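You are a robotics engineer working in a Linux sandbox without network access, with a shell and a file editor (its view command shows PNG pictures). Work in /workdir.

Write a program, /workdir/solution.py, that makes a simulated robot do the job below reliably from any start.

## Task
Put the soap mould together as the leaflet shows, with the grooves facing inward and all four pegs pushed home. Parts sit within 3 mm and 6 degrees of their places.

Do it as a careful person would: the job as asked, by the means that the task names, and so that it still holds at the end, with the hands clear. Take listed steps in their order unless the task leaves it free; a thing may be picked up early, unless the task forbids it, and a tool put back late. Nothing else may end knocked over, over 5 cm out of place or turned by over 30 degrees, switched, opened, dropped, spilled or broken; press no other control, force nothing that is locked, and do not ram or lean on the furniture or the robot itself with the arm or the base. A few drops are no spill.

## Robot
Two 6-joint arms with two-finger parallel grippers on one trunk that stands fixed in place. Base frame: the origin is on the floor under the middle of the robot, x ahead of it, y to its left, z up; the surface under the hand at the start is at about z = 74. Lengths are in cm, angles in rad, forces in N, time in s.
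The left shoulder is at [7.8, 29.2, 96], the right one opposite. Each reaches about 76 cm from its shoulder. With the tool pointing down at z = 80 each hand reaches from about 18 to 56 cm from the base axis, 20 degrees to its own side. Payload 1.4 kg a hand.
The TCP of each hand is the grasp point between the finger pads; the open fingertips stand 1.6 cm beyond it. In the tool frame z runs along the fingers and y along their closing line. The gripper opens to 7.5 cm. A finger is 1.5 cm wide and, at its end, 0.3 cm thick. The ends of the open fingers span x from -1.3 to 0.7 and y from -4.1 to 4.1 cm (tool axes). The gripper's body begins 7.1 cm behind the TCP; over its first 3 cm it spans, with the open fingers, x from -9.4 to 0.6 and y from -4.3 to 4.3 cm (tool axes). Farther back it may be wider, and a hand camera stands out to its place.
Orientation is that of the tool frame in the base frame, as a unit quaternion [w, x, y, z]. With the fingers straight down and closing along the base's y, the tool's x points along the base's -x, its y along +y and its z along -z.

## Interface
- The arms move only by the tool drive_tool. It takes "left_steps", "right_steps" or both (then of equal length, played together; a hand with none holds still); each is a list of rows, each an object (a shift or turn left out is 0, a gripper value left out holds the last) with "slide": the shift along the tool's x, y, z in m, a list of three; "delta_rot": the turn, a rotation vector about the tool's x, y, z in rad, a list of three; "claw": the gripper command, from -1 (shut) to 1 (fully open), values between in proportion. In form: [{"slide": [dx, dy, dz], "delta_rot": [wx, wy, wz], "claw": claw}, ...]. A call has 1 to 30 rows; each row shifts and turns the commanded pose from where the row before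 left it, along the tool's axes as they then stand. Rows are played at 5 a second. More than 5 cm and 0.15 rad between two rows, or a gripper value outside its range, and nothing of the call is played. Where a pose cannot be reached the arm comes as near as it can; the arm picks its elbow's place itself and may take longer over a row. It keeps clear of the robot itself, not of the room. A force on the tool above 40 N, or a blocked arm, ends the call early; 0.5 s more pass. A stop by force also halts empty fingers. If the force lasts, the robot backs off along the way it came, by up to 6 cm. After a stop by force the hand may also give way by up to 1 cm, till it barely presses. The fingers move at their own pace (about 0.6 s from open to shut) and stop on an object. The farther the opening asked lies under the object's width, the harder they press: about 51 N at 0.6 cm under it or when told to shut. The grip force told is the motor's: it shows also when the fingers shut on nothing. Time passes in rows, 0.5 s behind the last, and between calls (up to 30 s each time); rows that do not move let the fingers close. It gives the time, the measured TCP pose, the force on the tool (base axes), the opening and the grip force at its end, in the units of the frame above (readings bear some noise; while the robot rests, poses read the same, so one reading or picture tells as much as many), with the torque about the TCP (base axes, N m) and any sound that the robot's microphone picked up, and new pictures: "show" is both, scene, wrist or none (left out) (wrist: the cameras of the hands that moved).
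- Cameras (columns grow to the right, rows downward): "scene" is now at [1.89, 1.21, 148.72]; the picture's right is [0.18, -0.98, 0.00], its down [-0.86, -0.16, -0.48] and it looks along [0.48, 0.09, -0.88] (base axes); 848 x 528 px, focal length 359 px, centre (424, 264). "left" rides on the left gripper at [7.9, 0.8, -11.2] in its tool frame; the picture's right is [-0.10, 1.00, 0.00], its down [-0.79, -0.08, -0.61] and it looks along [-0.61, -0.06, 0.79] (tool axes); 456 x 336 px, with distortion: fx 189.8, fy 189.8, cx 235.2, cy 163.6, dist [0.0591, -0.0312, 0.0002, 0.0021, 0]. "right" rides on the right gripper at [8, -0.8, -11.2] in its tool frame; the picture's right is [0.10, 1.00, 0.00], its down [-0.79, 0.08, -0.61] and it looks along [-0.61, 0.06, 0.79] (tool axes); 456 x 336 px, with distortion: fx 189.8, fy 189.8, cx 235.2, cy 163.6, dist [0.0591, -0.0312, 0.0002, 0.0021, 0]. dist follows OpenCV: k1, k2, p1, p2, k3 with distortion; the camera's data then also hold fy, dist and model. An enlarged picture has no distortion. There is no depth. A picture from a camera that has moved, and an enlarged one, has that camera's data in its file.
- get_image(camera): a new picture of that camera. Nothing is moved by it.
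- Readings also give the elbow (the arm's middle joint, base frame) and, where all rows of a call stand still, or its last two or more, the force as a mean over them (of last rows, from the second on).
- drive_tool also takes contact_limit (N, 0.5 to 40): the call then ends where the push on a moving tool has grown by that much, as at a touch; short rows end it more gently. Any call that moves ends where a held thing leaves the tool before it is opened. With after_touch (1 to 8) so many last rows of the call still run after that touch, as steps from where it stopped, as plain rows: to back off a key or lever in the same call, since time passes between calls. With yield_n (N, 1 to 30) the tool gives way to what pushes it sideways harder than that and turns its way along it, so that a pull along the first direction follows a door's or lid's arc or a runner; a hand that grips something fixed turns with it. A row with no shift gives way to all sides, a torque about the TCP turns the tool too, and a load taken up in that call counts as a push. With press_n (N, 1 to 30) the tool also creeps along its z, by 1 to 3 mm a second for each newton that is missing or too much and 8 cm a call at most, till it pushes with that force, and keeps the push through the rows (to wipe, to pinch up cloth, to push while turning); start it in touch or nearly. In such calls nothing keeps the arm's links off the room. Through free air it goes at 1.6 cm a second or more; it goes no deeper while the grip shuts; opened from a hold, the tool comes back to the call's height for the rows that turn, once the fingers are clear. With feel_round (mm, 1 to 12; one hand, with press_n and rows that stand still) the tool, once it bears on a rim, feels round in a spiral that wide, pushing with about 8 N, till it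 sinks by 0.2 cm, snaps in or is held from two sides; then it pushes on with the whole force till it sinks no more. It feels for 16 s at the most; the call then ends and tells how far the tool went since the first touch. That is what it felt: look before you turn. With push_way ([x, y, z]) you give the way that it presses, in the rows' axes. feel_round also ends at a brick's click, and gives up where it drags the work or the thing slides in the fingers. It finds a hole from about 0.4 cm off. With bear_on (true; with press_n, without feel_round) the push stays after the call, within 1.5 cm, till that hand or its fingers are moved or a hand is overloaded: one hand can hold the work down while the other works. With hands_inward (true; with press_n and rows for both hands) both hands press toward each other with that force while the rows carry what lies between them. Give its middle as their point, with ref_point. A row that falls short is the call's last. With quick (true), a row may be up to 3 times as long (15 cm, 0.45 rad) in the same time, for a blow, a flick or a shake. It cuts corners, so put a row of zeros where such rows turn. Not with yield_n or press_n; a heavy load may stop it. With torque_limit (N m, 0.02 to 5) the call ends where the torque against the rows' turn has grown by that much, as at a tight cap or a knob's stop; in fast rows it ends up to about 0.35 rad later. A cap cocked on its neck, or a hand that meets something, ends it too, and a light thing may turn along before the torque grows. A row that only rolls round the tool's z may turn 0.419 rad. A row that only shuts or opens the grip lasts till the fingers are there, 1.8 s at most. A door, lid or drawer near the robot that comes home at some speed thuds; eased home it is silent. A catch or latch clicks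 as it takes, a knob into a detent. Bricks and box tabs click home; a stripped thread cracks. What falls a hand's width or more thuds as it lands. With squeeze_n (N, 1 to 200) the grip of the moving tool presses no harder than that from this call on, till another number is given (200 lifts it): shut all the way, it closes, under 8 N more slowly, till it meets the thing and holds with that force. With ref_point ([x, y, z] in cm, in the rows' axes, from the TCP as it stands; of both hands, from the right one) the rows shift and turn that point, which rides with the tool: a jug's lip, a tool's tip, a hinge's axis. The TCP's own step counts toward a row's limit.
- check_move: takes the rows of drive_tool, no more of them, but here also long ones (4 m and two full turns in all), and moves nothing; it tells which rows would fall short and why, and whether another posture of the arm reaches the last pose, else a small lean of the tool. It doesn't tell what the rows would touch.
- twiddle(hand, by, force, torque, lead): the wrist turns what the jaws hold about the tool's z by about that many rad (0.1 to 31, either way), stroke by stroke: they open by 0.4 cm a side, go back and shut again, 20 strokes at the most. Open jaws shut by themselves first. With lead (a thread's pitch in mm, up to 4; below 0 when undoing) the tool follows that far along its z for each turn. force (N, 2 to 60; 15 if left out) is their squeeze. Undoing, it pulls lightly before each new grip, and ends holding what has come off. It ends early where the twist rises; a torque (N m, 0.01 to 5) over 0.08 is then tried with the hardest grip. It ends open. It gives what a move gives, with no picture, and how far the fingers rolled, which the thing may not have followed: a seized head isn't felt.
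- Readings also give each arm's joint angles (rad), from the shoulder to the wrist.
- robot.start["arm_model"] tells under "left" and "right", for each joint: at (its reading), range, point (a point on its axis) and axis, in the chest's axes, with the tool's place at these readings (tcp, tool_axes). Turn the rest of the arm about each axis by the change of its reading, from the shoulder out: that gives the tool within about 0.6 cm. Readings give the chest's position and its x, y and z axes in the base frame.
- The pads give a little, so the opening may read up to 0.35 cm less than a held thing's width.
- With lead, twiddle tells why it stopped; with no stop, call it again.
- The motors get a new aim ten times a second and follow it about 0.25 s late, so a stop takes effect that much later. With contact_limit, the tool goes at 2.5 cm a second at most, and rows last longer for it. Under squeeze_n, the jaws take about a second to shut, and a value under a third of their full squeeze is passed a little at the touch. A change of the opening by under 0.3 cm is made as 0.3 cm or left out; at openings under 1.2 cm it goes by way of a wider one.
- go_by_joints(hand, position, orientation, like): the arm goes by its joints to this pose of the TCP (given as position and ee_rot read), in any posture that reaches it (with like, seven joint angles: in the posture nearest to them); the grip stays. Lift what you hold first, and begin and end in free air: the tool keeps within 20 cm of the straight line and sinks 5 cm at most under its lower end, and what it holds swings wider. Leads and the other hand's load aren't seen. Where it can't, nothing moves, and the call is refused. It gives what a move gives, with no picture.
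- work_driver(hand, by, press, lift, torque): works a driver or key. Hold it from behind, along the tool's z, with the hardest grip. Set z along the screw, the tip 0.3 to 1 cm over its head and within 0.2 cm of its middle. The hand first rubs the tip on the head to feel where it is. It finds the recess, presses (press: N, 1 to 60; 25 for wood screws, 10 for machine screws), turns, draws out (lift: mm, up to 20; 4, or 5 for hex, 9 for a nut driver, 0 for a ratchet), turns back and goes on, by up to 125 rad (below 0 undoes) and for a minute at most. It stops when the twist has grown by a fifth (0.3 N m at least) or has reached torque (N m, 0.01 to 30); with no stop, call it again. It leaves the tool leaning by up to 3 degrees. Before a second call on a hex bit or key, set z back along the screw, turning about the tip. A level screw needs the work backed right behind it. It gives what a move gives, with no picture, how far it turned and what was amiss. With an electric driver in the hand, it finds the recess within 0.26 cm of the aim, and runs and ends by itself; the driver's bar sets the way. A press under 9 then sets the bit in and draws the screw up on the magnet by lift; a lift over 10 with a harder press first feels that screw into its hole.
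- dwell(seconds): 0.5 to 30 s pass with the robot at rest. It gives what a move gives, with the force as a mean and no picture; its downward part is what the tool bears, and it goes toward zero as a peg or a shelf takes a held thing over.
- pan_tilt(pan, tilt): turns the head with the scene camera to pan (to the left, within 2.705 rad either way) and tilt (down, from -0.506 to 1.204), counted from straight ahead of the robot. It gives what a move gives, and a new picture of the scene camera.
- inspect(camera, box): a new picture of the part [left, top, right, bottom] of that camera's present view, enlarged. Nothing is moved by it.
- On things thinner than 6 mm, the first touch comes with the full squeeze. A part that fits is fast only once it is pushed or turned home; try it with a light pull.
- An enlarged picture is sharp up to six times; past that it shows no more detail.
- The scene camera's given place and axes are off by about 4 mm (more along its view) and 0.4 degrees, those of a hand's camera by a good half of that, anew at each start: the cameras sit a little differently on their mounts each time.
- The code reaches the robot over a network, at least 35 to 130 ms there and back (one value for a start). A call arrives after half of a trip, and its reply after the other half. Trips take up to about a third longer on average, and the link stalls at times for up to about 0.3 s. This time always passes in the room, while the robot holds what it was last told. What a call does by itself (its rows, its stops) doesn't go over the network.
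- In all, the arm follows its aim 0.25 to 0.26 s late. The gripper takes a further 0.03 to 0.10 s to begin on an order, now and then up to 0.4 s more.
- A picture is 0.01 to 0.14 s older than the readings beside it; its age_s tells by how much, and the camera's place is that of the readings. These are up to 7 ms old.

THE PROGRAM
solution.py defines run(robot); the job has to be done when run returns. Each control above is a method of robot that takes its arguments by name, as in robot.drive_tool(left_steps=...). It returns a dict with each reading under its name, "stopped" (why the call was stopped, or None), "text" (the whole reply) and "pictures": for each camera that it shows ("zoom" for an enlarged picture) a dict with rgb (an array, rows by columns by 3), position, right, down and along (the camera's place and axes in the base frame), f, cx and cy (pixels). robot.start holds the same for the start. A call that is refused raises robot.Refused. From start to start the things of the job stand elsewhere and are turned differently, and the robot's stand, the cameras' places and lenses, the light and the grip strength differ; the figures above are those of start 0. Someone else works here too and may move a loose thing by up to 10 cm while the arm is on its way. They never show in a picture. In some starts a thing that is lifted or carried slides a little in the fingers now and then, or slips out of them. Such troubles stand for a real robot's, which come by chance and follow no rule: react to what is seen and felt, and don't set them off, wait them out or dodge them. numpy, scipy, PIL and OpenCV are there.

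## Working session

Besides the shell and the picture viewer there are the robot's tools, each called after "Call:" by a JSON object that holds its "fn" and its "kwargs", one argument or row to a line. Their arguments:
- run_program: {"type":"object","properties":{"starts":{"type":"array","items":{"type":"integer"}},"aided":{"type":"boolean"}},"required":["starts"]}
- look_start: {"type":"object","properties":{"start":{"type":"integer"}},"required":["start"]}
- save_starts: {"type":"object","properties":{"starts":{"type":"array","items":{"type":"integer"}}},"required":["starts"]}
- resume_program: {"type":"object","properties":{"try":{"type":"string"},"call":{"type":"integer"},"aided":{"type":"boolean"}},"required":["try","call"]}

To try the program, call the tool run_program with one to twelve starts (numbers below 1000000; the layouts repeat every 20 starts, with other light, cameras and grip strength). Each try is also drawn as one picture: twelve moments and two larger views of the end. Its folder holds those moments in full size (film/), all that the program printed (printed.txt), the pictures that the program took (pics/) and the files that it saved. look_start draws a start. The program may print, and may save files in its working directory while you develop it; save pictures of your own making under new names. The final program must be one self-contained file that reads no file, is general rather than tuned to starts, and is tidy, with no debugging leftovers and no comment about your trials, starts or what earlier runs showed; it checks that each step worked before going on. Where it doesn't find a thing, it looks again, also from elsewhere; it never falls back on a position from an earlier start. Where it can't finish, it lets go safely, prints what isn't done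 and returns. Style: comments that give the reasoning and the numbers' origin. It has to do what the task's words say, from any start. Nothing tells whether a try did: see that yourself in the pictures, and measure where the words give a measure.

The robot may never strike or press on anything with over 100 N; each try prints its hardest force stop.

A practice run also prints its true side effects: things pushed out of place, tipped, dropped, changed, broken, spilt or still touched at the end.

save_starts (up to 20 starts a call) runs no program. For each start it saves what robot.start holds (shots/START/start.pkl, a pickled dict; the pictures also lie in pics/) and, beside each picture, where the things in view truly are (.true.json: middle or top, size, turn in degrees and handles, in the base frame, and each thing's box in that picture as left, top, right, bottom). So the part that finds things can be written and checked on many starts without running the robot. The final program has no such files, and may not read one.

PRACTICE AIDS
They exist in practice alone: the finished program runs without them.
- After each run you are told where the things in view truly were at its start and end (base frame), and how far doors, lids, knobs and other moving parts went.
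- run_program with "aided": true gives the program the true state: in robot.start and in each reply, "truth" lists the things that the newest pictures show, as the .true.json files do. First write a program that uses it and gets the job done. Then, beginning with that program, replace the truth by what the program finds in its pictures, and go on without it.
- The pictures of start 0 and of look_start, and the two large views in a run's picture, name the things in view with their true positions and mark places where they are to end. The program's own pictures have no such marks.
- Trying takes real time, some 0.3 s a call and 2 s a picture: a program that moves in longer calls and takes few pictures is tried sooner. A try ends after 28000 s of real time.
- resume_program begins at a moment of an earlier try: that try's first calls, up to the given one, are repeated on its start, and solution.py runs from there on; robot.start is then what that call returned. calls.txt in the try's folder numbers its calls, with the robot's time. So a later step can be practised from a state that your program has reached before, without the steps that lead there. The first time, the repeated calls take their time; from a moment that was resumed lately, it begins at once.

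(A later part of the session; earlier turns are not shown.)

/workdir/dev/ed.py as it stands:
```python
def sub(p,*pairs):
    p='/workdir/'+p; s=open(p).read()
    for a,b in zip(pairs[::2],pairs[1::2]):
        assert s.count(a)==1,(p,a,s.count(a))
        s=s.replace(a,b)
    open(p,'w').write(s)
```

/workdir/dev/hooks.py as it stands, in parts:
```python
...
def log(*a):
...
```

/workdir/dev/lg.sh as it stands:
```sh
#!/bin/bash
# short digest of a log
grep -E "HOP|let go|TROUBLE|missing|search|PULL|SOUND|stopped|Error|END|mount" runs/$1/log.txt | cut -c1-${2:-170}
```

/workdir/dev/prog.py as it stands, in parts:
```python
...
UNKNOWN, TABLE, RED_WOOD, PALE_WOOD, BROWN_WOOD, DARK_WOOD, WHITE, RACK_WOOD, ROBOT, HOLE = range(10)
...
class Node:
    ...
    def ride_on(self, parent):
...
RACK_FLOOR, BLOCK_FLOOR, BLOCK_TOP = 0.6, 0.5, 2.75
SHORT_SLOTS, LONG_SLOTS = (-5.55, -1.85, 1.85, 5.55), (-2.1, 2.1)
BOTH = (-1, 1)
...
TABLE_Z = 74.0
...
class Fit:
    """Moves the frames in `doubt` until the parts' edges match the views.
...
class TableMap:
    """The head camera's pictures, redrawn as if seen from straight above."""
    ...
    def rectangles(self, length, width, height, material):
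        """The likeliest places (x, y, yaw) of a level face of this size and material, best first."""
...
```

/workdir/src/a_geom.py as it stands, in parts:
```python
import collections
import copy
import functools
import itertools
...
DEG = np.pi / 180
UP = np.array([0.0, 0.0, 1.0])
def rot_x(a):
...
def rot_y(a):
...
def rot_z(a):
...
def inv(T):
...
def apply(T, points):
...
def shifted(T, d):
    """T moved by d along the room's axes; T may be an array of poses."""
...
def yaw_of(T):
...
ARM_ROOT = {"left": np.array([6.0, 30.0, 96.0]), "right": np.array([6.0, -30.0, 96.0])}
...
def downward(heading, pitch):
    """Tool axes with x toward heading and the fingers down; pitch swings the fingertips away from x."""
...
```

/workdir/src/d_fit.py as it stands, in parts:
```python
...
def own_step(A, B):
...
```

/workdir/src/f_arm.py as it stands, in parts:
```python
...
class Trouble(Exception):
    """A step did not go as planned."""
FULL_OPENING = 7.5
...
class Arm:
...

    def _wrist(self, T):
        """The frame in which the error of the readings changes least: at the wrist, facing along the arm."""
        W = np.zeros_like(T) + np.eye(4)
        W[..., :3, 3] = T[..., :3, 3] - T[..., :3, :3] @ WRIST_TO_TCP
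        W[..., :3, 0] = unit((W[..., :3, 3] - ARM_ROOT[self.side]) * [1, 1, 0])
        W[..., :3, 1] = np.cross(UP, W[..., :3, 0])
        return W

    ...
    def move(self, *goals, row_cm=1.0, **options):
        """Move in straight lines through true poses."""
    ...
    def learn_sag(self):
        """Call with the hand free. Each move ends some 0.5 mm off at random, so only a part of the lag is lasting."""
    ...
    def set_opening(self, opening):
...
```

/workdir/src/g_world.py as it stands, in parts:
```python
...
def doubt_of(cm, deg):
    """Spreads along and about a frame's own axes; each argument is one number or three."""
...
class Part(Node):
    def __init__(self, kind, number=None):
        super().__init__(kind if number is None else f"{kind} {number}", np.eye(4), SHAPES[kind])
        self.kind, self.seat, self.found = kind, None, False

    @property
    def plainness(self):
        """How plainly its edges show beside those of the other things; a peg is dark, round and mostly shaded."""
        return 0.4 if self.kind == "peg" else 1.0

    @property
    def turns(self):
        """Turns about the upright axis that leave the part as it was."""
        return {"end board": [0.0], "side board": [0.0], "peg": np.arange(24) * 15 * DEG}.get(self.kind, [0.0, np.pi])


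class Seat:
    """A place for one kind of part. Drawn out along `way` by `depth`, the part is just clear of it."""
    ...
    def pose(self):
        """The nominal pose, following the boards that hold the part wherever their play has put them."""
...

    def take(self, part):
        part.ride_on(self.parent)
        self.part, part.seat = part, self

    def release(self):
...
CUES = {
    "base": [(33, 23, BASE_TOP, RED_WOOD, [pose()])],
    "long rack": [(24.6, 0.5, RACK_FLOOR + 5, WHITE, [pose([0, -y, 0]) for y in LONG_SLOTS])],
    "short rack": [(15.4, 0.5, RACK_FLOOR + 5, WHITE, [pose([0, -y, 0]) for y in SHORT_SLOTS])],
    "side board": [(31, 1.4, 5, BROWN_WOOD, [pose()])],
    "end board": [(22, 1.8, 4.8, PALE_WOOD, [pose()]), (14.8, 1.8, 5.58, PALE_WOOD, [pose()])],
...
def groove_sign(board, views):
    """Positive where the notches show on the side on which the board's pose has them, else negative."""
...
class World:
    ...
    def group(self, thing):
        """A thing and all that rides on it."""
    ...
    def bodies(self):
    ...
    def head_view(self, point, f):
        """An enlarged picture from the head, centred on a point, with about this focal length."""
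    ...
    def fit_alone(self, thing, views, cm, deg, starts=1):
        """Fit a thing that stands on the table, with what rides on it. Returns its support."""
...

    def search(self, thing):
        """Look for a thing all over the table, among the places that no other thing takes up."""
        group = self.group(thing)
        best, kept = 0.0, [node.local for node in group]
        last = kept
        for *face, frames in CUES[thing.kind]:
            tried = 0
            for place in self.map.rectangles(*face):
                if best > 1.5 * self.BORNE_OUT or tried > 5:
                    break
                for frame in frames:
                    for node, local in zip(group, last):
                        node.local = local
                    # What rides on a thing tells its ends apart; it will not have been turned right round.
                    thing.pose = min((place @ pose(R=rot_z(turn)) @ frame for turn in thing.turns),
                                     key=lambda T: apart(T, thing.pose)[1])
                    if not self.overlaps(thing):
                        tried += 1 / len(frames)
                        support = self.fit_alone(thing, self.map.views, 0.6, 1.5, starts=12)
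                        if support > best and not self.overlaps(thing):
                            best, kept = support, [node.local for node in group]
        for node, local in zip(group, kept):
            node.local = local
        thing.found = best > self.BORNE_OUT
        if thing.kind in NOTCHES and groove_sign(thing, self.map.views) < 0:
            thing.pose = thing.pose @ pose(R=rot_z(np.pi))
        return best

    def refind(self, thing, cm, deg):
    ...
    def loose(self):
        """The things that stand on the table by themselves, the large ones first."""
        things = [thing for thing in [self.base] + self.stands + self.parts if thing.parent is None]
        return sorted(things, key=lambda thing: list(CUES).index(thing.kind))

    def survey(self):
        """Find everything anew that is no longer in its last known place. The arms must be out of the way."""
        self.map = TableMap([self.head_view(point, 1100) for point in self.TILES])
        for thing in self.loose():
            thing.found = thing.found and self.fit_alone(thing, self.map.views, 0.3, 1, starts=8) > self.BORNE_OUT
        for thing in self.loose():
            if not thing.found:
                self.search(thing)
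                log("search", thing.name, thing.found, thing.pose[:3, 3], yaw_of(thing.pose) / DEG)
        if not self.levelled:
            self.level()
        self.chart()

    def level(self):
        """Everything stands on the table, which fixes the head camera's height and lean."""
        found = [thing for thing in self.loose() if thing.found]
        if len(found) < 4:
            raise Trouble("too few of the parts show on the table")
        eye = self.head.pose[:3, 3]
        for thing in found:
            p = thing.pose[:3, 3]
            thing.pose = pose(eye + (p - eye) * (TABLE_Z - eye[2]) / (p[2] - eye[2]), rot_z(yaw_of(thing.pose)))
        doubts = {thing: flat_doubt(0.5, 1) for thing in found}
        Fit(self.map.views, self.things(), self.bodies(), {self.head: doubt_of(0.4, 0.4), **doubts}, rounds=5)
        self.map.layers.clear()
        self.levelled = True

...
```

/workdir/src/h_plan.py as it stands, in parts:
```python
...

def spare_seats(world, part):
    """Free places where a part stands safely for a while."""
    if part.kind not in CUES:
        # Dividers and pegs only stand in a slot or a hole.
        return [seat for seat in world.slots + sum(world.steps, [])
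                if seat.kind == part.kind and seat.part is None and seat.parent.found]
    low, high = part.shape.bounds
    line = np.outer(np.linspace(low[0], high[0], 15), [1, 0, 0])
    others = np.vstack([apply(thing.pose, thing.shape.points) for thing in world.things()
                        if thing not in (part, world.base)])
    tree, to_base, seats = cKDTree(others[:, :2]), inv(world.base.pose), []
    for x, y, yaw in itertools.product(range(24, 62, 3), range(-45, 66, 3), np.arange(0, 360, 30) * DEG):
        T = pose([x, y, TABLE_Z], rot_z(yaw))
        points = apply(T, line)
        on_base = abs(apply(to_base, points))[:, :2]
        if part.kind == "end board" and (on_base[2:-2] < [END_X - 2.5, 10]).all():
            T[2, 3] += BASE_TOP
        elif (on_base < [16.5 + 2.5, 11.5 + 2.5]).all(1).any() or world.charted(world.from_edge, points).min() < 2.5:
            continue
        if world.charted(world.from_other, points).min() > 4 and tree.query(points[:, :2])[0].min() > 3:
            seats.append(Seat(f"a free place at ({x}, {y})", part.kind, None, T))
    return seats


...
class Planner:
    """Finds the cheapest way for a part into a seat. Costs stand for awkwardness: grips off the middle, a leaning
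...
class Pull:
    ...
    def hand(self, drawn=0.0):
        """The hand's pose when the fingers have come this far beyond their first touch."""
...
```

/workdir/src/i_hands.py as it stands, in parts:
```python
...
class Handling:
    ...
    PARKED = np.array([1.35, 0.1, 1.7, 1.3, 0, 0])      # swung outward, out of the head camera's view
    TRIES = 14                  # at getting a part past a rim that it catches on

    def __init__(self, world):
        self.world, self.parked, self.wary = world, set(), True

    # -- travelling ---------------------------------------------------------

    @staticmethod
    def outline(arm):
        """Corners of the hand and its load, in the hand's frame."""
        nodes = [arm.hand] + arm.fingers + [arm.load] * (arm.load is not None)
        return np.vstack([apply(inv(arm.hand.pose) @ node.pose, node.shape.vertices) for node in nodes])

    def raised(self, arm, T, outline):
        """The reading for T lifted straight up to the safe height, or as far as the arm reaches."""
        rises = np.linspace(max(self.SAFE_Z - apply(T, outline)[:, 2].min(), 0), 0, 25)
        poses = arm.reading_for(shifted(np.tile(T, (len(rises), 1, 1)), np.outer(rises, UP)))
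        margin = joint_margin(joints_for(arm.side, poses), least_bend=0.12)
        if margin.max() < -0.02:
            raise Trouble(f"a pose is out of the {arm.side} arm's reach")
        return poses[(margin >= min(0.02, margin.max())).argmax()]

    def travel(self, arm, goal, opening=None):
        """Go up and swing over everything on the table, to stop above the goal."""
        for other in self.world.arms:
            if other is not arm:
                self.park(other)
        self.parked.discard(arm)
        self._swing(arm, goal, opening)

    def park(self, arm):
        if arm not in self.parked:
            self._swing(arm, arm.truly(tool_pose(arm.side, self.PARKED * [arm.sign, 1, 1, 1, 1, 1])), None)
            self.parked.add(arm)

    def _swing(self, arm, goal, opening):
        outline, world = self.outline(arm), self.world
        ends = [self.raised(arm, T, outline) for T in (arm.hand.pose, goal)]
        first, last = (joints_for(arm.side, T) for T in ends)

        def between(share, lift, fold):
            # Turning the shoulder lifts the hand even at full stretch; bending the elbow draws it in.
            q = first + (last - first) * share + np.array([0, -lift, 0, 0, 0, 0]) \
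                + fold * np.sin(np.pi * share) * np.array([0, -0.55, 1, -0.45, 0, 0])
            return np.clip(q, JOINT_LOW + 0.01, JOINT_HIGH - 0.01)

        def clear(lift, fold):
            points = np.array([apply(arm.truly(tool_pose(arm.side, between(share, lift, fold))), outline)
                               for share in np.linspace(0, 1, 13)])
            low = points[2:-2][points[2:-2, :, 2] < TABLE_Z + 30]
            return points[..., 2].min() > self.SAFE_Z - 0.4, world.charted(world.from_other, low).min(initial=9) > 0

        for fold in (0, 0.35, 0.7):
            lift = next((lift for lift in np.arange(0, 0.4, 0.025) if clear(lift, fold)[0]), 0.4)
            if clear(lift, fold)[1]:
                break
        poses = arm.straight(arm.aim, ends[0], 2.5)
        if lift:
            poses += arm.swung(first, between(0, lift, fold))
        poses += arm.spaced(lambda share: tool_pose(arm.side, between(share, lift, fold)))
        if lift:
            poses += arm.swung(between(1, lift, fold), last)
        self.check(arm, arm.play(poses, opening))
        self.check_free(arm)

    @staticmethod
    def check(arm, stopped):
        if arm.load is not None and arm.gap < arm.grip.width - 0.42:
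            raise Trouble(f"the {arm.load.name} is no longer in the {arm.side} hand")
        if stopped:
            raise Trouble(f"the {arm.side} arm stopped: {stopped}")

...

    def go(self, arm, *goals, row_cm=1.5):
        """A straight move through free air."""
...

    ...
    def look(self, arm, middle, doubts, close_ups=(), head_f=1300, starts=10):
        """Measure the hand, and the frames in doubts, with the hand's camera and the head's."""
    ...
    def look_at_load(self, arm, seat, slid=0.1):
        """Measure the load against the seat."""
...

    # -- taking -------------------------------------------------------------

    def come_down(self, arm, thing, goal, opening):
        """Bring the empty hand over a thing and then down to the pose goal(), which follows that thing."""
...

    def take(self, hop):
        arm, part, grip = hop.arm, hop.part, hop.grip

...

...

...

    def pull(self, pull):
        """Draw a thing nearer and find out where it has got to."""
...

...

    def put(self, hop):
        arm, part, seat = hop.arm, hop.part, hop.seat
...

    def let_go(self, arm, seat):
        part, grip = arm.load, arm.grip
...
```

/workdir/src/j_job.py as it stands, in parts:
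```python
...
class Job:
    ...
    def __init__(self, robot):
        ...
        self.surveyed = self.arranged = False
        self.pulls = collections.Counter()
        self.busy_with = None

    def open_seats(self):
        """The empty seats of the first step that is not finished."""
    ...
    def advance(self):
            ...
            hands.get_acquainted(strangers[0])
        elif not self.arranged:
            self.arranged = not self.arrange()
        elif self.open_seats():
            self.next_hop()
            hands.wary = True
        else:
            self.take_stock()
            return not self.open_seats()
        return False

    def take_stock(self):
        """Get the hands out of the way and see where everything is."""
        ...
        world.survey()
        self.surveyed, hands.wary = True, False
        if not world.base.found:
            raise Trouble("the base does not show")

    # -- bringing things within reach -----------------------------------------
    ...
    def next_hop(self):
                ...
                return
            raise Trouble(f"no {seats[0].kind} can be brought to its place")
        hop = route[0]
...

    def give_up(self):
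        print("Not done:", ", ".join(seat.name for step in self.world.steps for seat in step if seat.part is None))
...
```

```bash
cd /workdir && python - <<'E'
import sys; sys.path.insert(0,'dev')
from ed import sub
s=open('src/i_hands.py').read()
s=s[:s.index('    def take(self, hop):')]+'''    def seize(self, hop):
        arm, part, grip = hop.arm, hop.part, hop.grip

        def on(frame):
            return frame.pose @ pose(R=rot_z(hop.start)) @ grip.pose

        def goal():
            # A part that leans in its stand is set upright by the closing fingers.
            upright = on(part.seat if part.parent in self.world.stands else part)
            return upright @ pose(own_step(upright, on(part))[:3] * [1, 0, 1])

        self.come_down(arm, part, goal, grip.opening)
        off = own_step(on(part), arm.hand.pose)
        arm.set_opening(0)
        if abs(arm.gap - grip.width + 0.1) > 0.35:
            gap = arm.gap
            arm.set_opening(grip.opening)
            raise Trouble(f"the fingers closed to {gap:.1f} cm on the {part.name}")
        if part.seat is not None:
            part.seat.release()
        # The pads centre the part and turn it parallel to themselves.
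        arm.load, arm.grip = part, copy.copy(grip)
        arm.grip.pose = grip.pose @ pose(off[:3] * [1, 0, 1], rot_y(off[4]))
        arm.grasp.local = pose(grip.pad)
        part.ride_on(arm.grasp)
        part.pose = arm.hand.pose @ inv(arm.grip.pose)

    def take(self, hop):
        seat = hop.part.seat
        self.seize(hop)
        way, depth = (UP, 0.0) if seat is None else (seat.pose[:3, :3] @ seat.way, seat.depth)
        self.go(hop.arm, shifted(hop.arm.hand.pose, way * (depth + 0.8)), row_cm=0.8)

'''+s[s.index('    def pull(self, pull):'):s.index('    def put(self, hop):')]+'''    @staticmethod
    def hand_at(hop, out, aside=(0, 0, 0)):
        """The hand's pose with its load that far short of home."""
        seat, place = hop.seat, pose(hop.seat.way * out + aside)
        if seat.sideways and out < 0:
            # A push from the side bends the wrist, 28 cm up. Bending it the other way keeps the board upright.
            place = pose(UP * 28 + aside, rot_x(-out / 28)) @ pose(UP * -28)
        return seat.pose @ place @ pose(R=rot_z(hop.turn)) @ hop.arm.grip.pose

    def put(self, hop):
        arm, seat = hop.arm, hop.seat
        # Side boards and pegs come down a little outside of what they have to pass.
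        passing = seat.sideways or seat.kind == "peg" and bool(seat.holders)
        wide, entry = np.array([0, -0.7 * passing, 0]), seat.depth + 0.3
        self.travel(arm, self.hand_at(hop, entry, wide + UP))
        self.look_at_load(arm, seat, slid=0.3)
        low = self.hand_at(hop, entry, wide + UP * (0.4 if passing else 0.7))
        self.go(arm, shifted(low, UP * max(arm.hand.pose[2, 3] - low[2, 3] - 1.5, 0)), low, row_cm=2.0)
        self.look_at_load(arm, seat)
        try:
            if seat.depth:
                self.go(arm, self.hand_at(hop, entry, UP * 0.15 * seat.sideways), row_cm=0.5)
                self.look_at_load(arm, seat)
            self.work_in(hop)
        except Trouble:
            if not arm.lost_load:
                arm.move(self.hand_at(hop, entry + 0.5))
            raise
        self.let_go(arm, seat)

    def press_home(self, hop):
        """Take hold of a part that stands proud of its seat and push it in."""
        self.seize(hop)
        try:
            self.look_at_load(hop.arm, hop.seat)
            self.work_in(hop)
        finally:
            self.let_go(hop.arm, hop.seat)

    def work_in(self, hop):
        """Move the load home in stages. The fits are about as close as the arm's scatter, so a part may catch on a
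        rim; it is then drawn back and tried again a little to one side."""
        arm, part, seat = hop.arm, hop.part, hop.seat
        # The arm yields 1 cm to 25 N from below but to 2.5 N from the side; `give` makes a firm, harmless push.
        # Stages of 1.56 times that also meet the second rim of a short divider, half way down, with that push.
        give = 1.5 if seat.sideways else 0.55
        stages = [out for out in np.arange(seat.depth - give, 0, -1.56 * give) if out < seat.short_by(part)]
        hover = UP * 0.05 * seat.sideways       # a side board slides more easily just off the base
        across = np.array([[1, 0, 0], np.cross(seat.way, [1, 0, 0]) * (0.5 if seat.sideways else 1)])
        for out in stages + [-0.6 * give]:
            at_rim = out > seat.depth - 1.1 * give
            allowed = 0.17 if out < 0 else out + 0.6 * give
            for tries in range(self.TRIES + 1):
                # The tries spread out like the seeds of a sunflower. Inside the seat it takes more to shift the
                # part, and one that sticks there is pushed up to twice as hard.
                radius = (0.045 if at_rim else 0.13) * np.sqrt(max(tries - 1, 0))
                aside = hover + radius * np.array([np.cos(2.4 * tries), np.sin(2.4 * tries)]) @ across
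                harder = 0 if at_rim else give * min(tries / 3, 1)
                if tries:
                    back = min(np.inf if at_rim else seat.short_by(part) + 0.6 * give, seat.depth + 0.3)
                    self.check(arm, arm.move(self.hand_at(hop, back, aside), row_cm=give))
                    if at_rim:
                        arm.learn_sag()
                self.check(arm, arm.move(self.hand_at(hop, out - harder, aside), row_cm=0.6 * give))
                if out < 0 or at_rim or seat.short_by(part) > allowed:
                    self.look_at_load(arm, seat)
                log("stage", out, "try", tries, "short", seat.short_by(part), own_step(self.hand_at(hop, out), arm.hand.pose), arm.force)
                if seat.short_by(part) <= allowed:
                    break
            else:
                raise Trouble(f"the {part.name} does not go into its seat")

'''+s[s.index('    def let_go(self'):]
s=s.replace('''        if arm.load is not None and arm.gap < arm.grip.width - 0.42:
''','''        if arm.lost_load:
''')
s=s.replace('''    # -- taking ---''','''    def look_round(self):
        """Look for lost things with the hands' cameras, which see behind what hides them from the head."""
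        world = self.world
        for arm, heading in itertools.product(world.arms, (-45, -10, 25)):
            if arm.load is None and arm.acquainted and not all(thing.found for thing in world.loose()):
                out = rot_z(arm.sign * heading * DEG)[:, 0]
                place = ARM_ROOT[arm.side] * [1, 1, 0] + out * 44 + UP * (TABLE_Z + 22)
                self.travel(arm, pose(place, downward(np.arctan2(-out[1], -out[0]), 35 * DEG)), FULL_OPENING)
                view = self.look(arm, place * [1, 1, 0] + UP * TABLE_Z, {}).views[0]
                world.search_all(TableMap([view]))

    # -- taking ---''')
open('src/i_hands.py','w').write(s)
sub('src/f_arm.py','''    def _wrist(self, T):
''','''    @property
    def lost_load(self):
        """The soft pads make the opening read up to 0.35 cm less than the width of what they hold."""
        return self.load is not None and self.gap < self.grip.width - min(0.45, 0.6 * self.grip.width)

    def _wrist(self, T):
''')
sub('src/g_world.py',
'''    def take(self, part):
''','''    @property
    def sideways(self):
        return not self.way[2]

    def short_by(self, part):
        """How far the farther end of a part is from home; a side board is judged at the height of its holes."""
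        reach = 7.4 if part.kind == "end board" else part.shape.bounds[1, 0]
        ends = apply(inv(self.pose) @ part.pose, [[s * reach, 0, 2.5 * self.sideways] for s in BOTH])
        return (ends @ self.way).max()

    def take(self, part):
''',
'''    def search(self, thing):
''','''    def search(self, thing, table_map):
''',
'self.map.rectangles(*face)','table_map.rectangles(*face)',
'self.fit_alone(thing, self.map.views, 0.6, 1.5, starts=12)','self.fit_alone(thing, table_map.views, 0.6, 1.5, starts=12)',
'''groove_sign(thing, self.map.views) < 0:
            thing.pose = thing.pose @ pose(R=rot_z(np.pi))
        return best
''','''groove_sign(thing, table_map.views) < 0:
            thing.pose = thing.pose @ pose(R=rot_z(np.pi))

    def search_all(self, table_map):
        for thing in self.loose():
            if not thing.found:
                self.search(thing, table_map)
                log("search", thing.name, thing.found, thing.pose[:3, 3], yaw_of(thing.pose) / DEG)
''',
'''        for thing in self.loose():
            if not thing.found:
                self.search(thing)
                log("search", thing.name, thing.found, thing.pose[:3, 3], yaw_of(thing.pose) / DEG)
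''','''        self.search_all(self.map)
''',
'''in CUES[thing.kind]:''','''in CUES.get(thing.kind, []):''',
'''key=lambda thing: list(CUES).index(thing.kind))''','''key=lambda thing: [*CUES, thing.kind].index(thing.kind))''',
'''    def level(self):
''','''    def examine(self):
        """Measure the mounted parts one by one. Those that are gone leave their seats; returns those not home."""
        mounted, proud = self.group(self.base)[1:], []
        views = [self.head_view(apply(self.base.pose, [s * 7.5, 0, 4]), 2200) for s in BOTH if mounted]
        self.fit_alone(self.base, views, 0.1, 0.4)
        for part in mounted:
            seat = part.seat
            part.pose = seat.pose
            doubt = doubt_of([0.07, 0.3, 0.02], [1, 0.1, 1]) if seat.sideways else doubt_of([0.06, 0.05, 0.3], [0.7, 1, 0.2])
            for share in (1, 4):
                # The wide search is only for a part that the narrow one does not find.
                support = Fit(views, [part], self.bodies(), {part: doubt * share}, starts=20 * share).support()[0]
                if support > 0.2 * part.plainness:
                    break
            log("examined", part.name, support, seat.short_by(part), own_step(seat.pose, part.pose))
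            if support < 0.15 * part.plainness:
                seat.release()
                part.found = False
            elif seat.short_by(part) > 0.2:
                proud.append(part)
        return proud

    def level(self):
''',
'''    "long rack": [(24.6, 0.5, RACK_FLOOR + 5, WHITE, [pose([0, -y, 0]) for y in LONG_SLOTS])],
    "short rack": [(15.4, 0.5, RACK_FLOOR + 5, WHITE, [pose([0, -y, 0]) for y in SHORT_SLOTS])],
''','''    "long rack": [(24.6, 0.5, RACK_FLOOR + 5, WHITE, [pose([0, -y, 0]) for y in LONG_SLOTS]),
                  (14, 7.4, 1.95, RACK_WOOD, [pose()])],
    "short rack": [(15.4, 0.5, RACK_FLOOR + 5, WHITE, [pose([0, -y, 0]) for y in SHORT_SLOTS]),
                   (14.3, 10, 1.95, RACK_WOOD, [pose(R=rot_z(np.pi / 2))])],
''')
sub('src/h_plan.py',
'''def spare_seats(world, part):
    """Free places where a part stands safely for a while."""
    if part.kind not in CUES:
        # Dividers and pegs only stand in a slot or a hole.
        return [seat for seat in world.slots + sum(world.steps, [])
                if seat.kind == part.kind and seat.part is None and seat.parent.found]
    low, high''','''def spare_seats(world, part):
    """Free places where a part stands safely for a while. Dividers and pegs need a slot or a hole."""
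    if part.kind in CUES:
        return free_places(world, part)
    return [seat for seat in world.slots + sum(world.steps, [])
            if seat.kind == part.kind and seat.part is None and seat.parent.found]


def free_places(world, part):
    """Places with room for a part on the table; an end board may also stand on the middle of the base."""
    low, high''')
s=open('src/j_job.py').read()
s=s.replace('''        self.pulls = collections.Counter()
        self.busy_with = None
''','''        self.pulls, self.presses = collections.Counter(), collections.Counter()
        self.busy_with, self.proud = None, []
''')
s=s.replace('''        elif not self.arranged:
''','''        elif self.proud:
            self.press_home(self.proud[0])
        elif not self.arranged:
''').replace('''            self.next_hop()
            hands.wary = True
        else:
            self.take_stock()
            return not self.open_seats()
        return False
''','''            seats = self.open_seats()
            self.next_hop()
            # Each step of the leaflet is checked before the next one covers it.
            self.surveyed, hands.wary = any(seat.part is None for seat in seats), True
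        else:
            return True
        return False
''').replace('''            if arm.load is not None and arm.gap < arm.grip.width - 0.42:
''','''            if arm.lost_load:
''').replace('''        self.surveyed, hands.wary = True, False
        if not world.base.found:
            raise Trouble("the base does not show")
''','''        hands.wary = False
        if not world.base.found:
            hands.look_round()
            raise Trouble("the base does not show")
        self.proud = world.examine()
        self.surveyed = True
''').replace('''            raise Trouble(f"no {seats[0].kind} can''','''            self.hands.look_round()
            raise Trouble(f"no {seats[0].kind} can''')
s=s[:s.index('    def give_up(self):')]+'''    def press_home(self, part):
        route = Planner(self.world, part, part.seat).route(relays=False)
        self.presses[part] += 1
        if not route or self.presses[part] > 2:
            raise Trouble(f"the {part.name} is not home")
        log("PRESS", part.name)
        self.surveyed = False
        self.hands.press_home(route[0]._replace(turn=route[0].start))

    # -- giving up ------------------------------------------------------------

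    def set_down(self, part):
        """Stand a held part somewhere safe, or else on the bare table."""
        seats = spare_seats(self.world, part) + free_places(self.world, part) * (part.kind not in CUES)
        routes = (Planner(self.world, part, seat).route(relays=False) for seat in seats)
        for route in itertools.islice(filter(None, routes), 4):
            with contextlib.suppress(Trouble, self.robot.Refused):
                return self.hands.put(route[0])

    def give_up(self):
        for arm in self.world.arms:
            if arm.load is not None and not arm.lost_load:
                self.set_down(arm.load)
            with contextlib.suppress(Trouble, self.robot.Refused):
                self.hands.park(arm)
        undone = [seat.name for seat in sum(self.world.steps, []) if seat.part is None or seat.part in self.proud]
        print("Not done:", ", ".join(undone) or "the last check of the mould")


def run(robot):
    Job(robot).run()
'''
open('src/j_job.py','w').write(s)
sub('src/a_geom.py','import copy\n','import contextlib\nimport copy\n')
sub('dev/lg.sh','HOP|','HOP|PRESS|')
E
python dev/build.py; cd dev; python job0.py 0 1 2 3 | cut -c1-220
```

```text
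0 R15>L10:4 R10:4 | L-5:8 L10:4 | R15>L10:4 R40:6 R25:4 R30:5 | L15:4 L15:4 | R20>L10:4 R45:7 R30:5 R20:4 | L30:5 L35:6 |  11s 
      PULL base left 15.0 3.0; PULL batten 2 left 9 50.0 3.5 101.3; PULL batten 2 left 9 35.0 8.0 6.2
1 R10>L10:4 R10>L10:4 | L-10:10 L15:4 | R40:8 R30:5 R10:4 R10:4 | L10:4 L10:4 | R35:5 R20:4 R10:4 R10:4 | L15:4 L20:4 |  8s
2 R10>L10:4 R*30>R10:4 | L-10:6 L35:6 | R40:8 R30:5 R15:4 R20:4 | L10:4 L10:4 | R40:6 R20:4 R10:4 R10:4 | L35:6 L40:8 |  9s
3 R10>R10:4 L30:5 | L0:5 L10:4 | R25>L10:4 L50:7 R25:4 R25:4 | L10:4 L10:4 | R20>L10:4 R20>L10:4 R35:6 R20:4 | L10:4 L25:5 |  11s 
      PULL base left 15.0 6.5; PULL batten 2 left 0 30.0 9.0 4.8
```

Call:
{"fn": "run_program", "kwargs": {
  "starts": [21,22,23,24]
}}

```text
start 21: the program ran to its end; ended at 767 s after 722 calls; force stops 0; side effects: none; picture: runs/017_start21/film.png
truly, at the start (base frame, cm): soap mould base middle [37.5, 6.3, 74.9], turned -93.0 degrees; mould end board middle [43.4, -14.6, 77.6], turned -97.0 degrees; mould side board middle [40.3, 26.2, 76.5], turned 1.0 degrees; long divider middle [35.1, 36.5, 77.1], turned -7.0 degrees; top batten middle [53.1, 6.2, 74.6], turned -89.0 degrees; mould end board middle [39.4, -22.1, 77.6], turned 90.0 degrees; mould side board middle [40.6, 29.9, 76.5], turned -2.0 degrees; long divider middle [35.6, 40.6, 77.1], turned -7.0 degrees; top batten middle [53.6, 50.7, 74.6], turned -178.0 degrees; short divider middle [36.9, -29.6, 77.1], turned -83.0 degrees; mould peg middle [51.8, -28.5, 78.2], turned -77.0 degrees; short divider middle [37.3, -33.3, 77.1], turned -83.0 degrees; mould peg middle [52.7, -32.1, 78.2], turned -77.0 degrees; short divider middle [37.8, -37.0, 77.1], turned -83.0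 degrees; mould peg middle [53.5, -35.7, 78.2], turned -77.0 degrees; short divider middle [38.2, -40.7, 77.1], turned -83.0 degrees
truly, at the end (base frame, cm): soap mould base middle [37.6, 6.3, 74.9], turned -93.0 degrees; mould end board middle [36.8, -6.5, 78.8], turned -93.0 degrees; mould side board middle [29.4, 6.9, 78.3], turned 86.0 degrees; long divider middle [35.1, 36.5, 77.1], turned -7.0 degrees; top batten middle [53.1, 6.2, 74.6], turned -89.0 degrees; mould end board middle [38.3, 19.2, 78.8], turned 87.0 degrees; mould side board middle [45.7, 5.9, 78.3], turned -94.0 degrees; long divider middle [35.6, 40.6, 77.1], turned -7.0 degrees; top batten middle [53.6, 50.7, 74.6], turned -178.0 degrees; short divider middle [36.9, -29.6, 77.1], turned -83.0 degrees; mould peg middle [27.4, -5.9, 79.5], turned 102.0 degrees; short divider middle [37.3, -33.3, 77.1], turned -83.0 degrees; mould peg middle [46.0, -7.1, 79.5], turned 11.0 degrees; short divider middle [37.8, -37.0, 77.1], turned -83.0 degrees; mould peg middle [29.1, 19.7, 79.5], turned 58.0 degrees; short divider middle [38.2, -40.7, 77.1], turned -83.0 degrees
Trouble: the right arm stopped: right hand out of reach, approached as far as the arm can
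Trouble: no peg can be brought to its place
Trouble: no peg can be brought to its place
Trouble: no peg can be brought to its place
Trouble: no peg can be brought to its place
Trouble: no peg can be brought to its place
Trouble: no peg can be brought to its place
Trouble: no peg can be brought to its place
Trouble: no peg can be brought to its place
Trouble: no peg can be brought to its place
Trouble: no peg can be brought to its place
Trouble: no peg can be brought to its place
Trouble: no peg can be brought to its place
Not done: peg at (13, -9), long divider at (0, -3), long divider at (0, 3), short divider at (-7, 0), short divider at (-2, 0), short divider at (2, 0), short divider at (7, 0), batten at (0, -5), batten at (0, 5)

start 22: the program ran to its end; ended at 870 s after 927 calls; force stops 0; side effects: none; picture: runs/017_start22/film.png
truly, at the start (base frame, cm): soap mould base middle [40.4, 4.1, 74.9], turned 77.0 degrees; mould end board middle [62.0, -29.3, 77.6], turned 173.0 degrees; mould side board middle [45.9, 25.9, 76.5], turned 0.0 degrees; long divider middle [50.8, 45.0, 77.1], turned -1.0 degrees; top batten middle [59.7, 4.0, 74.6], turned 93.0 degrees; mould end board middle [44.6, -43.7, 77.6], turned -59.0 degrees; mould side board middle [44.0, 32.7, 76.5], turned 13.0 degrees; long divider middle [50.9, 49.2, 77.1], turned -1.0 degrees; top batten middle [51.7, 63.6, 74.6], turned 156.0 degrees; short divider middle [39.9, -18.2, 77.1], turned -87.0 degrees; mould peg middle [55.9, -18.3, 78.2], turned -102.0 degrees; short divider middle [40.1, -21.9, 77.1], turned -87.0 degrees; mould peg middle [55.1, -21.9, 78.2], turned -102.0 degrees; short divider middle [40.3, -25.6, 77.1], turned -87.0 degrees; mould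 peg middle [54.3, -25.5, 78.2], turned -102.0 degrees; short divider middle [40.5, -29.3, 77.1], turned -87.0 degrees
truly, at the end (base frame, cm): soap mould base middle [40.4, 4.1, 74.9], turned 77.0 degrees; mould end board middle [37.4, -8.4, 78.8], turned -103.0 degrees; mould side board middle [48.3, 2.2, 78.3], turned -103.0 degrees; long divider middle [42.8, 3.5, 78.3], turned -103.0 degrees; top batten middle [45.4, 3.0, 81.5], turned 76.0 degrees; mould end board middle [43.4, 16.7, 78.8], turned 77.0 degrees; mould side board middle [32.5, 5.9, 78.3], turned 77.0 degrees; long divider middle [37.9, 4.7, 78.3], turned -103.0 degrees; top batten middle [35.4, 5.4, 81.4], turned 76.0 degrees; short divider middle [39.8, 1.6, 78.3], turned -103.0 degrees; mould peg middle [28.4, -6.3, 79.5], turned -28.0 degrees; short divider middle [38.7, -3.1, 78.3], turned -103.0 degrees; mould peg middle [46.5, -10.5, 79.5], turned -148.0 degrees; short divider middle [40.9, 6.5, 78.3], turned -103.0 degrees; mould peg middle [34.4, 18.8, 79.5], turned -43.0 degrees; short divider middle [42.1, 11.2, 78.3], turned -103.0 degrees
Trouble: the fingers closed to 0.0 cm on the side board 2

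start 23: the program ran to its end; ended at 890 s after 1011 calls; force stops 0; side effects: sm short2 is still touched; picture: runs/017_start23/film.png
truly, at the start (base frame, cm): soap mould base middle [44.7, 16.3, 74.9], turned -95.0 degrees; mould end board middle [38.5, -4.4, 77.6], turned 90.0 degrees; mould side board middle [43.9, 37.5, 76.5], turned 1.0 degrees; long divider middle [42.3, 47.2, 77.1], turned 0.0 degrees; top batten middle [62.1, 18.9, 74.6], turned 88.0 degrees; mould end board middle [40.1, -12.6, 77.6], turned 96.0 degrees; mould side board middle [47.0, 42.0, 76.5], turned 2.0 degrees; long divider middle [42.3, 51.4, 77.1], turned 0.0 degrees; top batten middle [44.9, 64.3, 74.6], turned 143.0 degrees; short divider middle [36.8, -21.4, 77.1], turned -68.0 degrees; mould peg middle [58.2, -10.8, 78.2], turned -88.0 degrees; short divider middle [38.2, -24.8, 77.1], turned -68.0 degrees; mould peg middle [58.4, -14.5, 78.2], turned -88.0 degrees; short divider middle [39.5, -28.2, 77.1], turned -68.0 degrees; mould peg middle [58.5, -18.2, 78.2], turned -88.0 degrees; short divider middle [40.9, -31.7, 77.1], turned -68.0 degrees
truly, at the end (base frame, cm): soap mould base middle [39.4, 16.6, 74.9], turned -94.0 degrees; mould end board middle [38.5, 3.7, 78.8], turned -94.0 degrees; mould side board middle [31.2, 17.1, 78.3], turned 86.0 degrees; long divider middle [41.9, 16.3, 78.3], turned -94.0 degrees; top batten middle [56.3, 19.1, 74.6], turned 95.0 degrees; mould end board middle [40.3, 29.5, 78.8], turned 86.0 degrees; mould side board middle [47.5, 16.0, 78.3], turned -94.0 degrees; long divider middle [36.8, 16.7, 78.3], turned -94.0 degrees; top batten middle [44.9, 64.3, 74.6], turned 143.0 degrees; short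 divider middle [36.8, -21.4, 77.1], turned -68.0 degrees; mould peg middle [49.5, 28.8, 79.5], turned -109.0 degrees; short divider middle [38.2, -24.8, 77.1], turned -68.0 degrees; mould peg middle [29.2, 4.4, 79.5], turned -6.0 degrees; short divider middle [12.0, -54.9, 96.4], turned -167.0 degrees; mould peg middle [47.8, 3.0, 79.5], turned -79.0 degrees; short divider middle [39.5, 19.0, 78.3], turned -94.0 degrees
Trouble: the short divider 2 does not go into its seat
Trouble: no short divider can be brought to its place
Trouble: no short divider can be brought to its place
Trouble: no short divider can be brought to its place
Trouble: no short divider can be brought to its place
Trouble: no short divider can be brought to its place
Trouble: no short divider can be brought to its place
Trouble: no short divider can be brought to its place
Trouble: no short divider can be brought to its place
Trouble: no short divider can be brought to its place
Trouble: no short divider can be brought to its place
Trouble: no short divider can be brought to its place
Trouble: no short divider can be brought to its place
/workdir/dev/prog.py:538: RuntimeWarning: invalid value encountered in subtract
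  differs |= abs(reach[1] - reach[2]) > 1.5
Not done: short divider at (-7, 0), short divider at (-2, 0), short divider at (7, 0), batten at (0, -5), batten at (0, 5)

start 24: the program crashed; ended at 489 s after 493 calls; force stops 0; side effects: none; picture: runs/017_start24/film.png
truly, at the start (base frame, cm): soap mould base middle [35.0, 15.7, 74.9], turned 81.0 degrees; mould end board middle [36.6, -7.9, 77.6], turned -102.0 degrees; mould side board middle [40.5, 36.5, 76.5], turned 0.0 degrees; long divider middle [36.0, 45.9, 77.1], turned 0.0 degrees; top batten middle [58.1, 14.1, 74.6], turned 74.0 degrees; mould end board middle [56.5, -22.8, 77.6], turned 10.0 degrees; mould side board middle [39.5, 40.0, 76.5], turned 0.0 degrees; long divider middle [36.0, 50.1, 77.1], turned 0.0 degrees; top batten middle [45.2, 63.3, 74.6], turned -161.0 degrees; short divider middle [36.2, -18.4, 77.1], turned -86.0 degrees; mould peg middle [50.1, -17.8, 78.2], turned -95.0 degrees; short divider middle [36.4, -22.0, 77.1], turned -86.0 degrees; mould peg middle [49.8, -21.5, 78.2], turned -95.0 degrees; short divider middle [36.6, -25.7, 77.1], turned -86.0 degrees; mould peg middle [49.5, -25.2, 78.2], turned -95.0 degrees; short divider middle [36.9, -29.4, 77.1], turned -86.0 degrees
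truly, at the end (base frame, cm): soap mould base middle [35.0, 15.7, 74.9], turned 81.0 degrees; mould end board middle [37.0, 28.4, 78.8], turned 81.0 degrees; mould side board middle [43.0, 14.5, 78.3], turned -99.0 degrees; long divider middle [36.0, 45.9, 77.1], turned 0.0 degrees; top batten middle [58.1, 14.1, 74.6], turned 74.0 degrees; mould end board middle [33.0, 2.9, 78.8], turned -99.0 degrees; mould side board middle [27.0, 17.0, 78.3], turned 81.0 degrees; long divider middle [36.0, 50.1, 77.1], turned 0.0 degrees; top batten middle [45.2, 63.3, 74.6], turned -161.0 degrees; short divider middle [36.2, -18.4, 77.1], turned -86.0 degrees; mould peg middle [46.3, 27.0, 79.5], turned -99.0 degrees; short divider middle [36.4, -22.0, 77.1], turned -86.0 degrees; mould peg middle [23.8, 4.3, 79.5], turned 66.0 degrees; short divider middle [36.6, -25.7, 77.1], turned -86.0 degrees; mould peg middle [42.2, 1.5, 79.5], turned -9.0 degrees; short divider middle [36.9, -29.4, 77.1], turned -86.0 degrees
Trouble: the base does not show
Trouble: the side board 2 is no longer in the left hand
Traceback (most recent call last):
  File "solution.py", line 4, in run
    def run(robot): prog.dev_run(robot,None,None)
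                    ~~~~~~~~~~~~^^^^^^^^^^^^^^^^^
  File "/workdir/dev/prog.py", line 2095, in dev_run
    job.run()
    ~~~~~~~^^
  File "/workdir/dev/prog.py", line 1868, in run
    if self.advance():
       ~~~~~~~~~~~~^^
  File "/workdir/dev/prog.py", line 1892, in advance
    self.next_hop()
    ~~~~~~~~~~~~~^^
  File "/workdir/dev/prog.py", line 1977, in next_hop
    self.hands.look_round()
    ~~~~~~~~~~~~~~~~~~~~~^^
  File "/workdir/dev/prog.py", line 1678, in look_round
    view = self.look(arm, place * [1, 1, 0] + UP * TABLE_Z, {}).views[0]
           ~~~~~~~~~^^^^^^^^^^^^^^^^^^^^^^^^^^^^^^^^^^^^^^^^^^^
  File "/workdir/dev/prog.py", line 2064, in _look2
    try: fit=_look(self,arm,middle,doubts,*a,**k)
             ~~~~~^^^^^^^^^^^^^^^^^^^^^^^^^^^^^^^
  File "/workdir/dev/prog.py", line 1610, in look
    fit = Fit(views, near, world.bodies(), {arm.hand: arm.doubt(), **doubts},
  File "/workdir/dev/prog.py", line 634, in __init__
    self._round(0.4**k if k < rounds - 1 else 0.0, starts if k < 2 and k < rounds - 1 else 1)
    ~~~~~~~~~~~^^^^^^^^^^^^^^^^^^^^^^^^^^^^^^^^^^^^^^^^^^^^^^^^^^^^^^^^^^^^^^^^^^^^^^^^^^^^^^
  File "/workdir/dev/prog.py", line 649, in _round
    J = self._mark(width)
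  File "/workdir/dev/prog.py", line 642, in _mark
    self.marks = [Marks(view, self.parts, self.things, self.spacing) for view in self.views]
                  ~~~~~^^^^^^^^^^^^^^^^^^^^^^^^^^^^^^^^^^^^^^^^^^^^^
  File "/workdir/dev/prog.py", line 528, in __init__
    points, along, rim, owner = (np.concatenate(column) for column in zip(*rows))
    ^^^^^^^^^^^^^^^^^^^^^^^^^
ValueError: not enough values to unpack (expected 4, got 0)
```

```bash
cd /workdir; for d in runs/017_*; do echo $d $(stat -c %y $d/log.txt | cut -c12-19) $(tail -1 $d/log.txt); done
```

```text
runs/017_start21 00:01:42 1101 END 722
runs/017_start22 00:07:18 1436 END 927
runs/017_start23 00:11:14 1673 END 1011
runs/017_start24 23:56:40
```

```bash
cd /workdir && dev/lg.sh 017_start21 120 | grep -v "search.*True\|let go" | head -28; echo; grep -B4 -A3 "out of reach" runs/017_start21/log.txt | head -9 | cut -c1-200; grep examined runs/017_start21/log.txt | sed -n 7,16p | cut -c1-120
```

```text
  66 mount [ 0.10 -0.25  0.25 | 0.0  0.0 -0.0] 0.48 82 look 2
  77 mount [-0.22 -0.25  0.42 | 0.0 -0.0 -0.1] 0.43 82 look 4
  81 HOP end board 2 right at 2, heading 0, pitch 45 -> end board at (13, 0) 7.16 1
 112 TROUBLE the right arm stopped: right hand out of reach, approached as far as the arm can
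 137 HOP end board 2 right at 2, heading 0, pitch 45 -> end board at (13, 0) 7.07 1
 186 HOP end board 1 right at 0, heading 180, pitch 10 -> end board at (-13, 0) 4.00 1
 241 HOP side board 2 left at -6, heading 0, pitch -10 -> side board at (0, 8) 9.51 1
 315 HOP side board 1 left at 0, heading 0, pitch 20 -> side board at (0, -8) 4.19 1
 379 HOP peg 1 right at 0, heading 0, pitch 40 -> peg at (13, -9) 7.26 1
 433 HOP peg 2 right at 0, heading 0, pitch 30 -> peg at (13, 9) 4.64 1
 500 HOP peg 3 right at 0, heading 0, pitch 10 -> peg at (-13, -9) 4.00 1
 553 HOP peg 4 right at 0, heading 0, pitch 10 -> peg at (-13, 9) 4.00 1
 638 search peg 1 False [48.02 18.61 75.81] 86.46
 641 search peg 1 False [48.02 18.61 75.81] 86.46
 645 search peg 1 False [48.02 18.61 75.81] 86.46
 655 search peg 1 False [48.02 18.61 75.81] 86.46
 658 search peg 1 False [48.02 18.61 75.81] 86.46
 662 search peg 1 False [48.02 18.61 75.81] 86.46
 662 TROUBLE no peg can be brought to its place
 669 search peg 1 False [48.02 18.61 75.81] 86.46
 679 search peg 1 False [48.02 18.61 75.81] 86.46
 682 search peg 1 False [48.02 18.61 75.81] 86.46
 686 search peg 1 False [48.02 18.61 75.81] 86.46
 695 search peg 1 False [48.02 18.61 75.81] 86.46
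 699 search peg 1 False [48.02 18.61 75.81] 86.46
 703 search peg 1 False [48.02 18.61 75.81] 86.46
 703 TROUBLE no peg can be brought to its place
 710 search peg 1 False [48.02 18.61 75.81] 86.46

  94    move r 2 open 0.0 gap 1.76 by [-0.05 0.13 -0.06] lag [ 0.08 -0.06  0.08 | 0.1  0.0 -0.1] F [0, 0, 0] 
  97    move r 2 gap 1.76 by [0.00 0.00 0.80] lag [-0.29 -0.12 -0.34 |-0.2  0.9  0.2] F [0, 0, -2] 
 107    move r 23 gap 1.76 by [-0.64 41.31 10.70] lag [-0.36 -0.13 -0.35 |-0.5  0.9  0.6] F [-2, -5, 0] 
 110    look 8 r un 44 sup 0.47 0.50 0.48 0.62 low 0.43 hand [-0.14 -0.62  0.57 | 0.1 -2.0 -0.8] grasp [ 0.04 -0.03 -0.14 |-0.6 -0.5  0.4] 0.43
 112    move r 5 gap 1.76 by [0.14 0.86 -7.69] lag [-0.16 -0.46  6.66 |-0.2 -0.3  0.5] F [-2, -2, -1] right hand out of reach, approached as far as the arm can
 112 TROUBLE the right arm stopped: right hand out of reach, approached as far as the arm can
 112 STATE 35 open ['end board at (-13, 0)'] 2
 131    move r 46 gap 1.76 by [-23.63 -75.40 9.29] lag [-0.12 -0.06 -0.28 |-0.1 -0.3 -0.3] F [0, -2, -1] 
 136 STATE 43 open ['end board at (-13, 0)'] 2
 630 examined end board 1 0.54 -0.05 [ 0.01  0.03 -0.06 |-0.1  0.1  0.1]
 630 examined end board 2 0.51 0.07 [ 0.03 -0.06  0.04 |-0.1 -0.2  0.1]
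 630 examined side board 1 0.42 0.09 [ 0.05 -0.08  0.00 |-0.8 -0.0 -0.2]
 630 examined side board 2 0.37 0.07 [-0.06 -0.01  0.00 | 0.6  0.0 -0.1]
 630 examined peg 1 0.00 -0.00 [ 0.00  0.00 -0.00 | 0.0  0.0 -0.0]
 630 examined peg 2 0.41 0.06 [ 0.01  0.01  0.06 |-0.2  0.2 -0.0]
 630 examined peg 3 0.38 -0.03 [-0.02  0.00 -0.04 |-0.1 -0.4  0.0]
 630 examined peg 4 0.40 -0.12 [-0.01 -0.01 -0.12 | 0.2 -0.3  0.0]
 671 examined end board 1 0.55 -0.04 [ 0.01  0.02 -0.06 |-0.1  0.1  0.1]
 671 examined end board 2 0.51 0.07 [ 0.03 -0.06  0.04 |-0.1 -0.2  0.1]
```

```bash
cd /workdir && dev/lg.sh 017_start24 120 | grep -v "let go" | head -50; grep examined runs/017_start24/log.txt | tail -8 | cut -c1-120
```

```text
  15 search base False [34.21 15.59 73.88] 81.22
  22 search long rack True [35.97 48.30 72.79] 0.34
  29 search short rack True [36.33 -23.35 73.00] 3.37
  32 search side board 1 True [39.23 39.61 73.86] 179.79
  33 search side board 2 True [40.22 36.31 73.81] 179.77
  40 search end board 1 True [35.71 -7.29 74.02] -11.69
  40 search end board 2 True [56.05 -22.23 73.05] 100.72
  43 search batten 1 True [44.26 62.57 73.83] 19.19
  43 search batten 2 True [56.86 13.88 74.00] 74.03
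  47 search peg block True [49.28 -22.76 73.16] -4.45
  49 TROUBLE the base does not show
  65 search base True [34.39 15.85 74.00] 81.23
  72 mount [-0.11 -0.34  0.04 | 0.0  0.0  0.1] 0.52 80 look 2
  83 mount [-0.21  0.03  0.48 |-0.0 -0.0 -0.0] 0.34 83 look 4
  86 HOP end board 1 right at 0, heading 180, pitch 10 -> a free place at (33, 9) 8.02 2
 135 HOP end board 1 left at 0, heading 0, pitch 10 -> end board at (13, 0) 4.00 1
 188 HOP end board 2 right at 0, heading 180, pitch 10 -> end board at (-13, 0) 4.88 1
 257 HOP side board 1 left at -2, heading 0, pitch 0 -> side board at (0, 8) 4.47 1
 308 HOP side board 2 left at 0, heading 0, pitch 10 -> side board at (0, -8) 4.00 1
 325    move l 23 gap 0.00 by [7.13 -22.64 10.46] lag [-6.97 22.75 -3.35 | 3.5  2.7 98.3] F [0, 0, 0] stopped in row 4 (
 325 TROUBLE the side board 2 is no longer in the left hand
 335 search side board 2 True [39.83 36.37 74.00] 179.54
 339 HOP side board 2 left at 0, heading 0, pitch 10 -> side board at (0, -8) 4.00 1
 406 HOP peg 1 right at 0, heading 0, pitch 10 -> peg at (-13, 9) 8.00 2
 472 HOP peg 1 left at 0, heading 0, pitch 10 -> peg at (13, 9) 4.00 1
 557 HOP peg 4 left at 0, heading 0, pitch 50 -> peg at (13, -9) 6.84 1
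 618 HOP peg 2 right at 0, heading 0, pitch 15 -> peg at (-13, -9) 4.04 1
 686 HOP peg 3 right at 0, heading 0, pitch 10 -> peg at (-13, 9) 4.00 1
 775 search peg 4 False [45.62 27.21 75.81] 81.21
 778 search peg 4 False [45.62 27.21 75.81] 81.21
 782 search peg 4 False [45.62 27.21 75.81] 81.21
 792 search peg 4 False [45.62 27.21 75.81] 81.21
 796 search peg 4 False [45.62 27.21 75.81] 81.21
ValueError: not enough values to unpack (expected 4, got 0)
 767 examined end board 1 0.45 0.03 [-0.02 -0.02 -0.01 |-0.1 -0.3  0.2]
 767 examined end board 2 0.58 -0.06 [ 0.01  0.06 -0.08 | 0.2  0.2  0.1]
 767 examined side board 1 0.40 0.06 [-0.04 -0.01 -0.01 | 0.6 -0.0 -0.1]
 768 examined side board 2 0.41 0.06 [ 0.01 -0.06 -0.01 |-0.6 -0.0 -0.1]
 768 examined peg 1 0.23 0.06 [ 0.00  0.01  0.06 |-0.2  0.0  0.0]
 768 examined peg 2 0.40 -0.02 [-0.02 -0.00 -0.03 | 0.0 -0.4 -0.0]
 768 examined peg 3 0.44 -0.03 [ 0.02  0.00 -0.03 |-0.1  0.5  0.0]
 768 examined peg 4 0.00 0.00 [-0.00  0.00  0.00 |-0.0 -0.0 -0.0]
```

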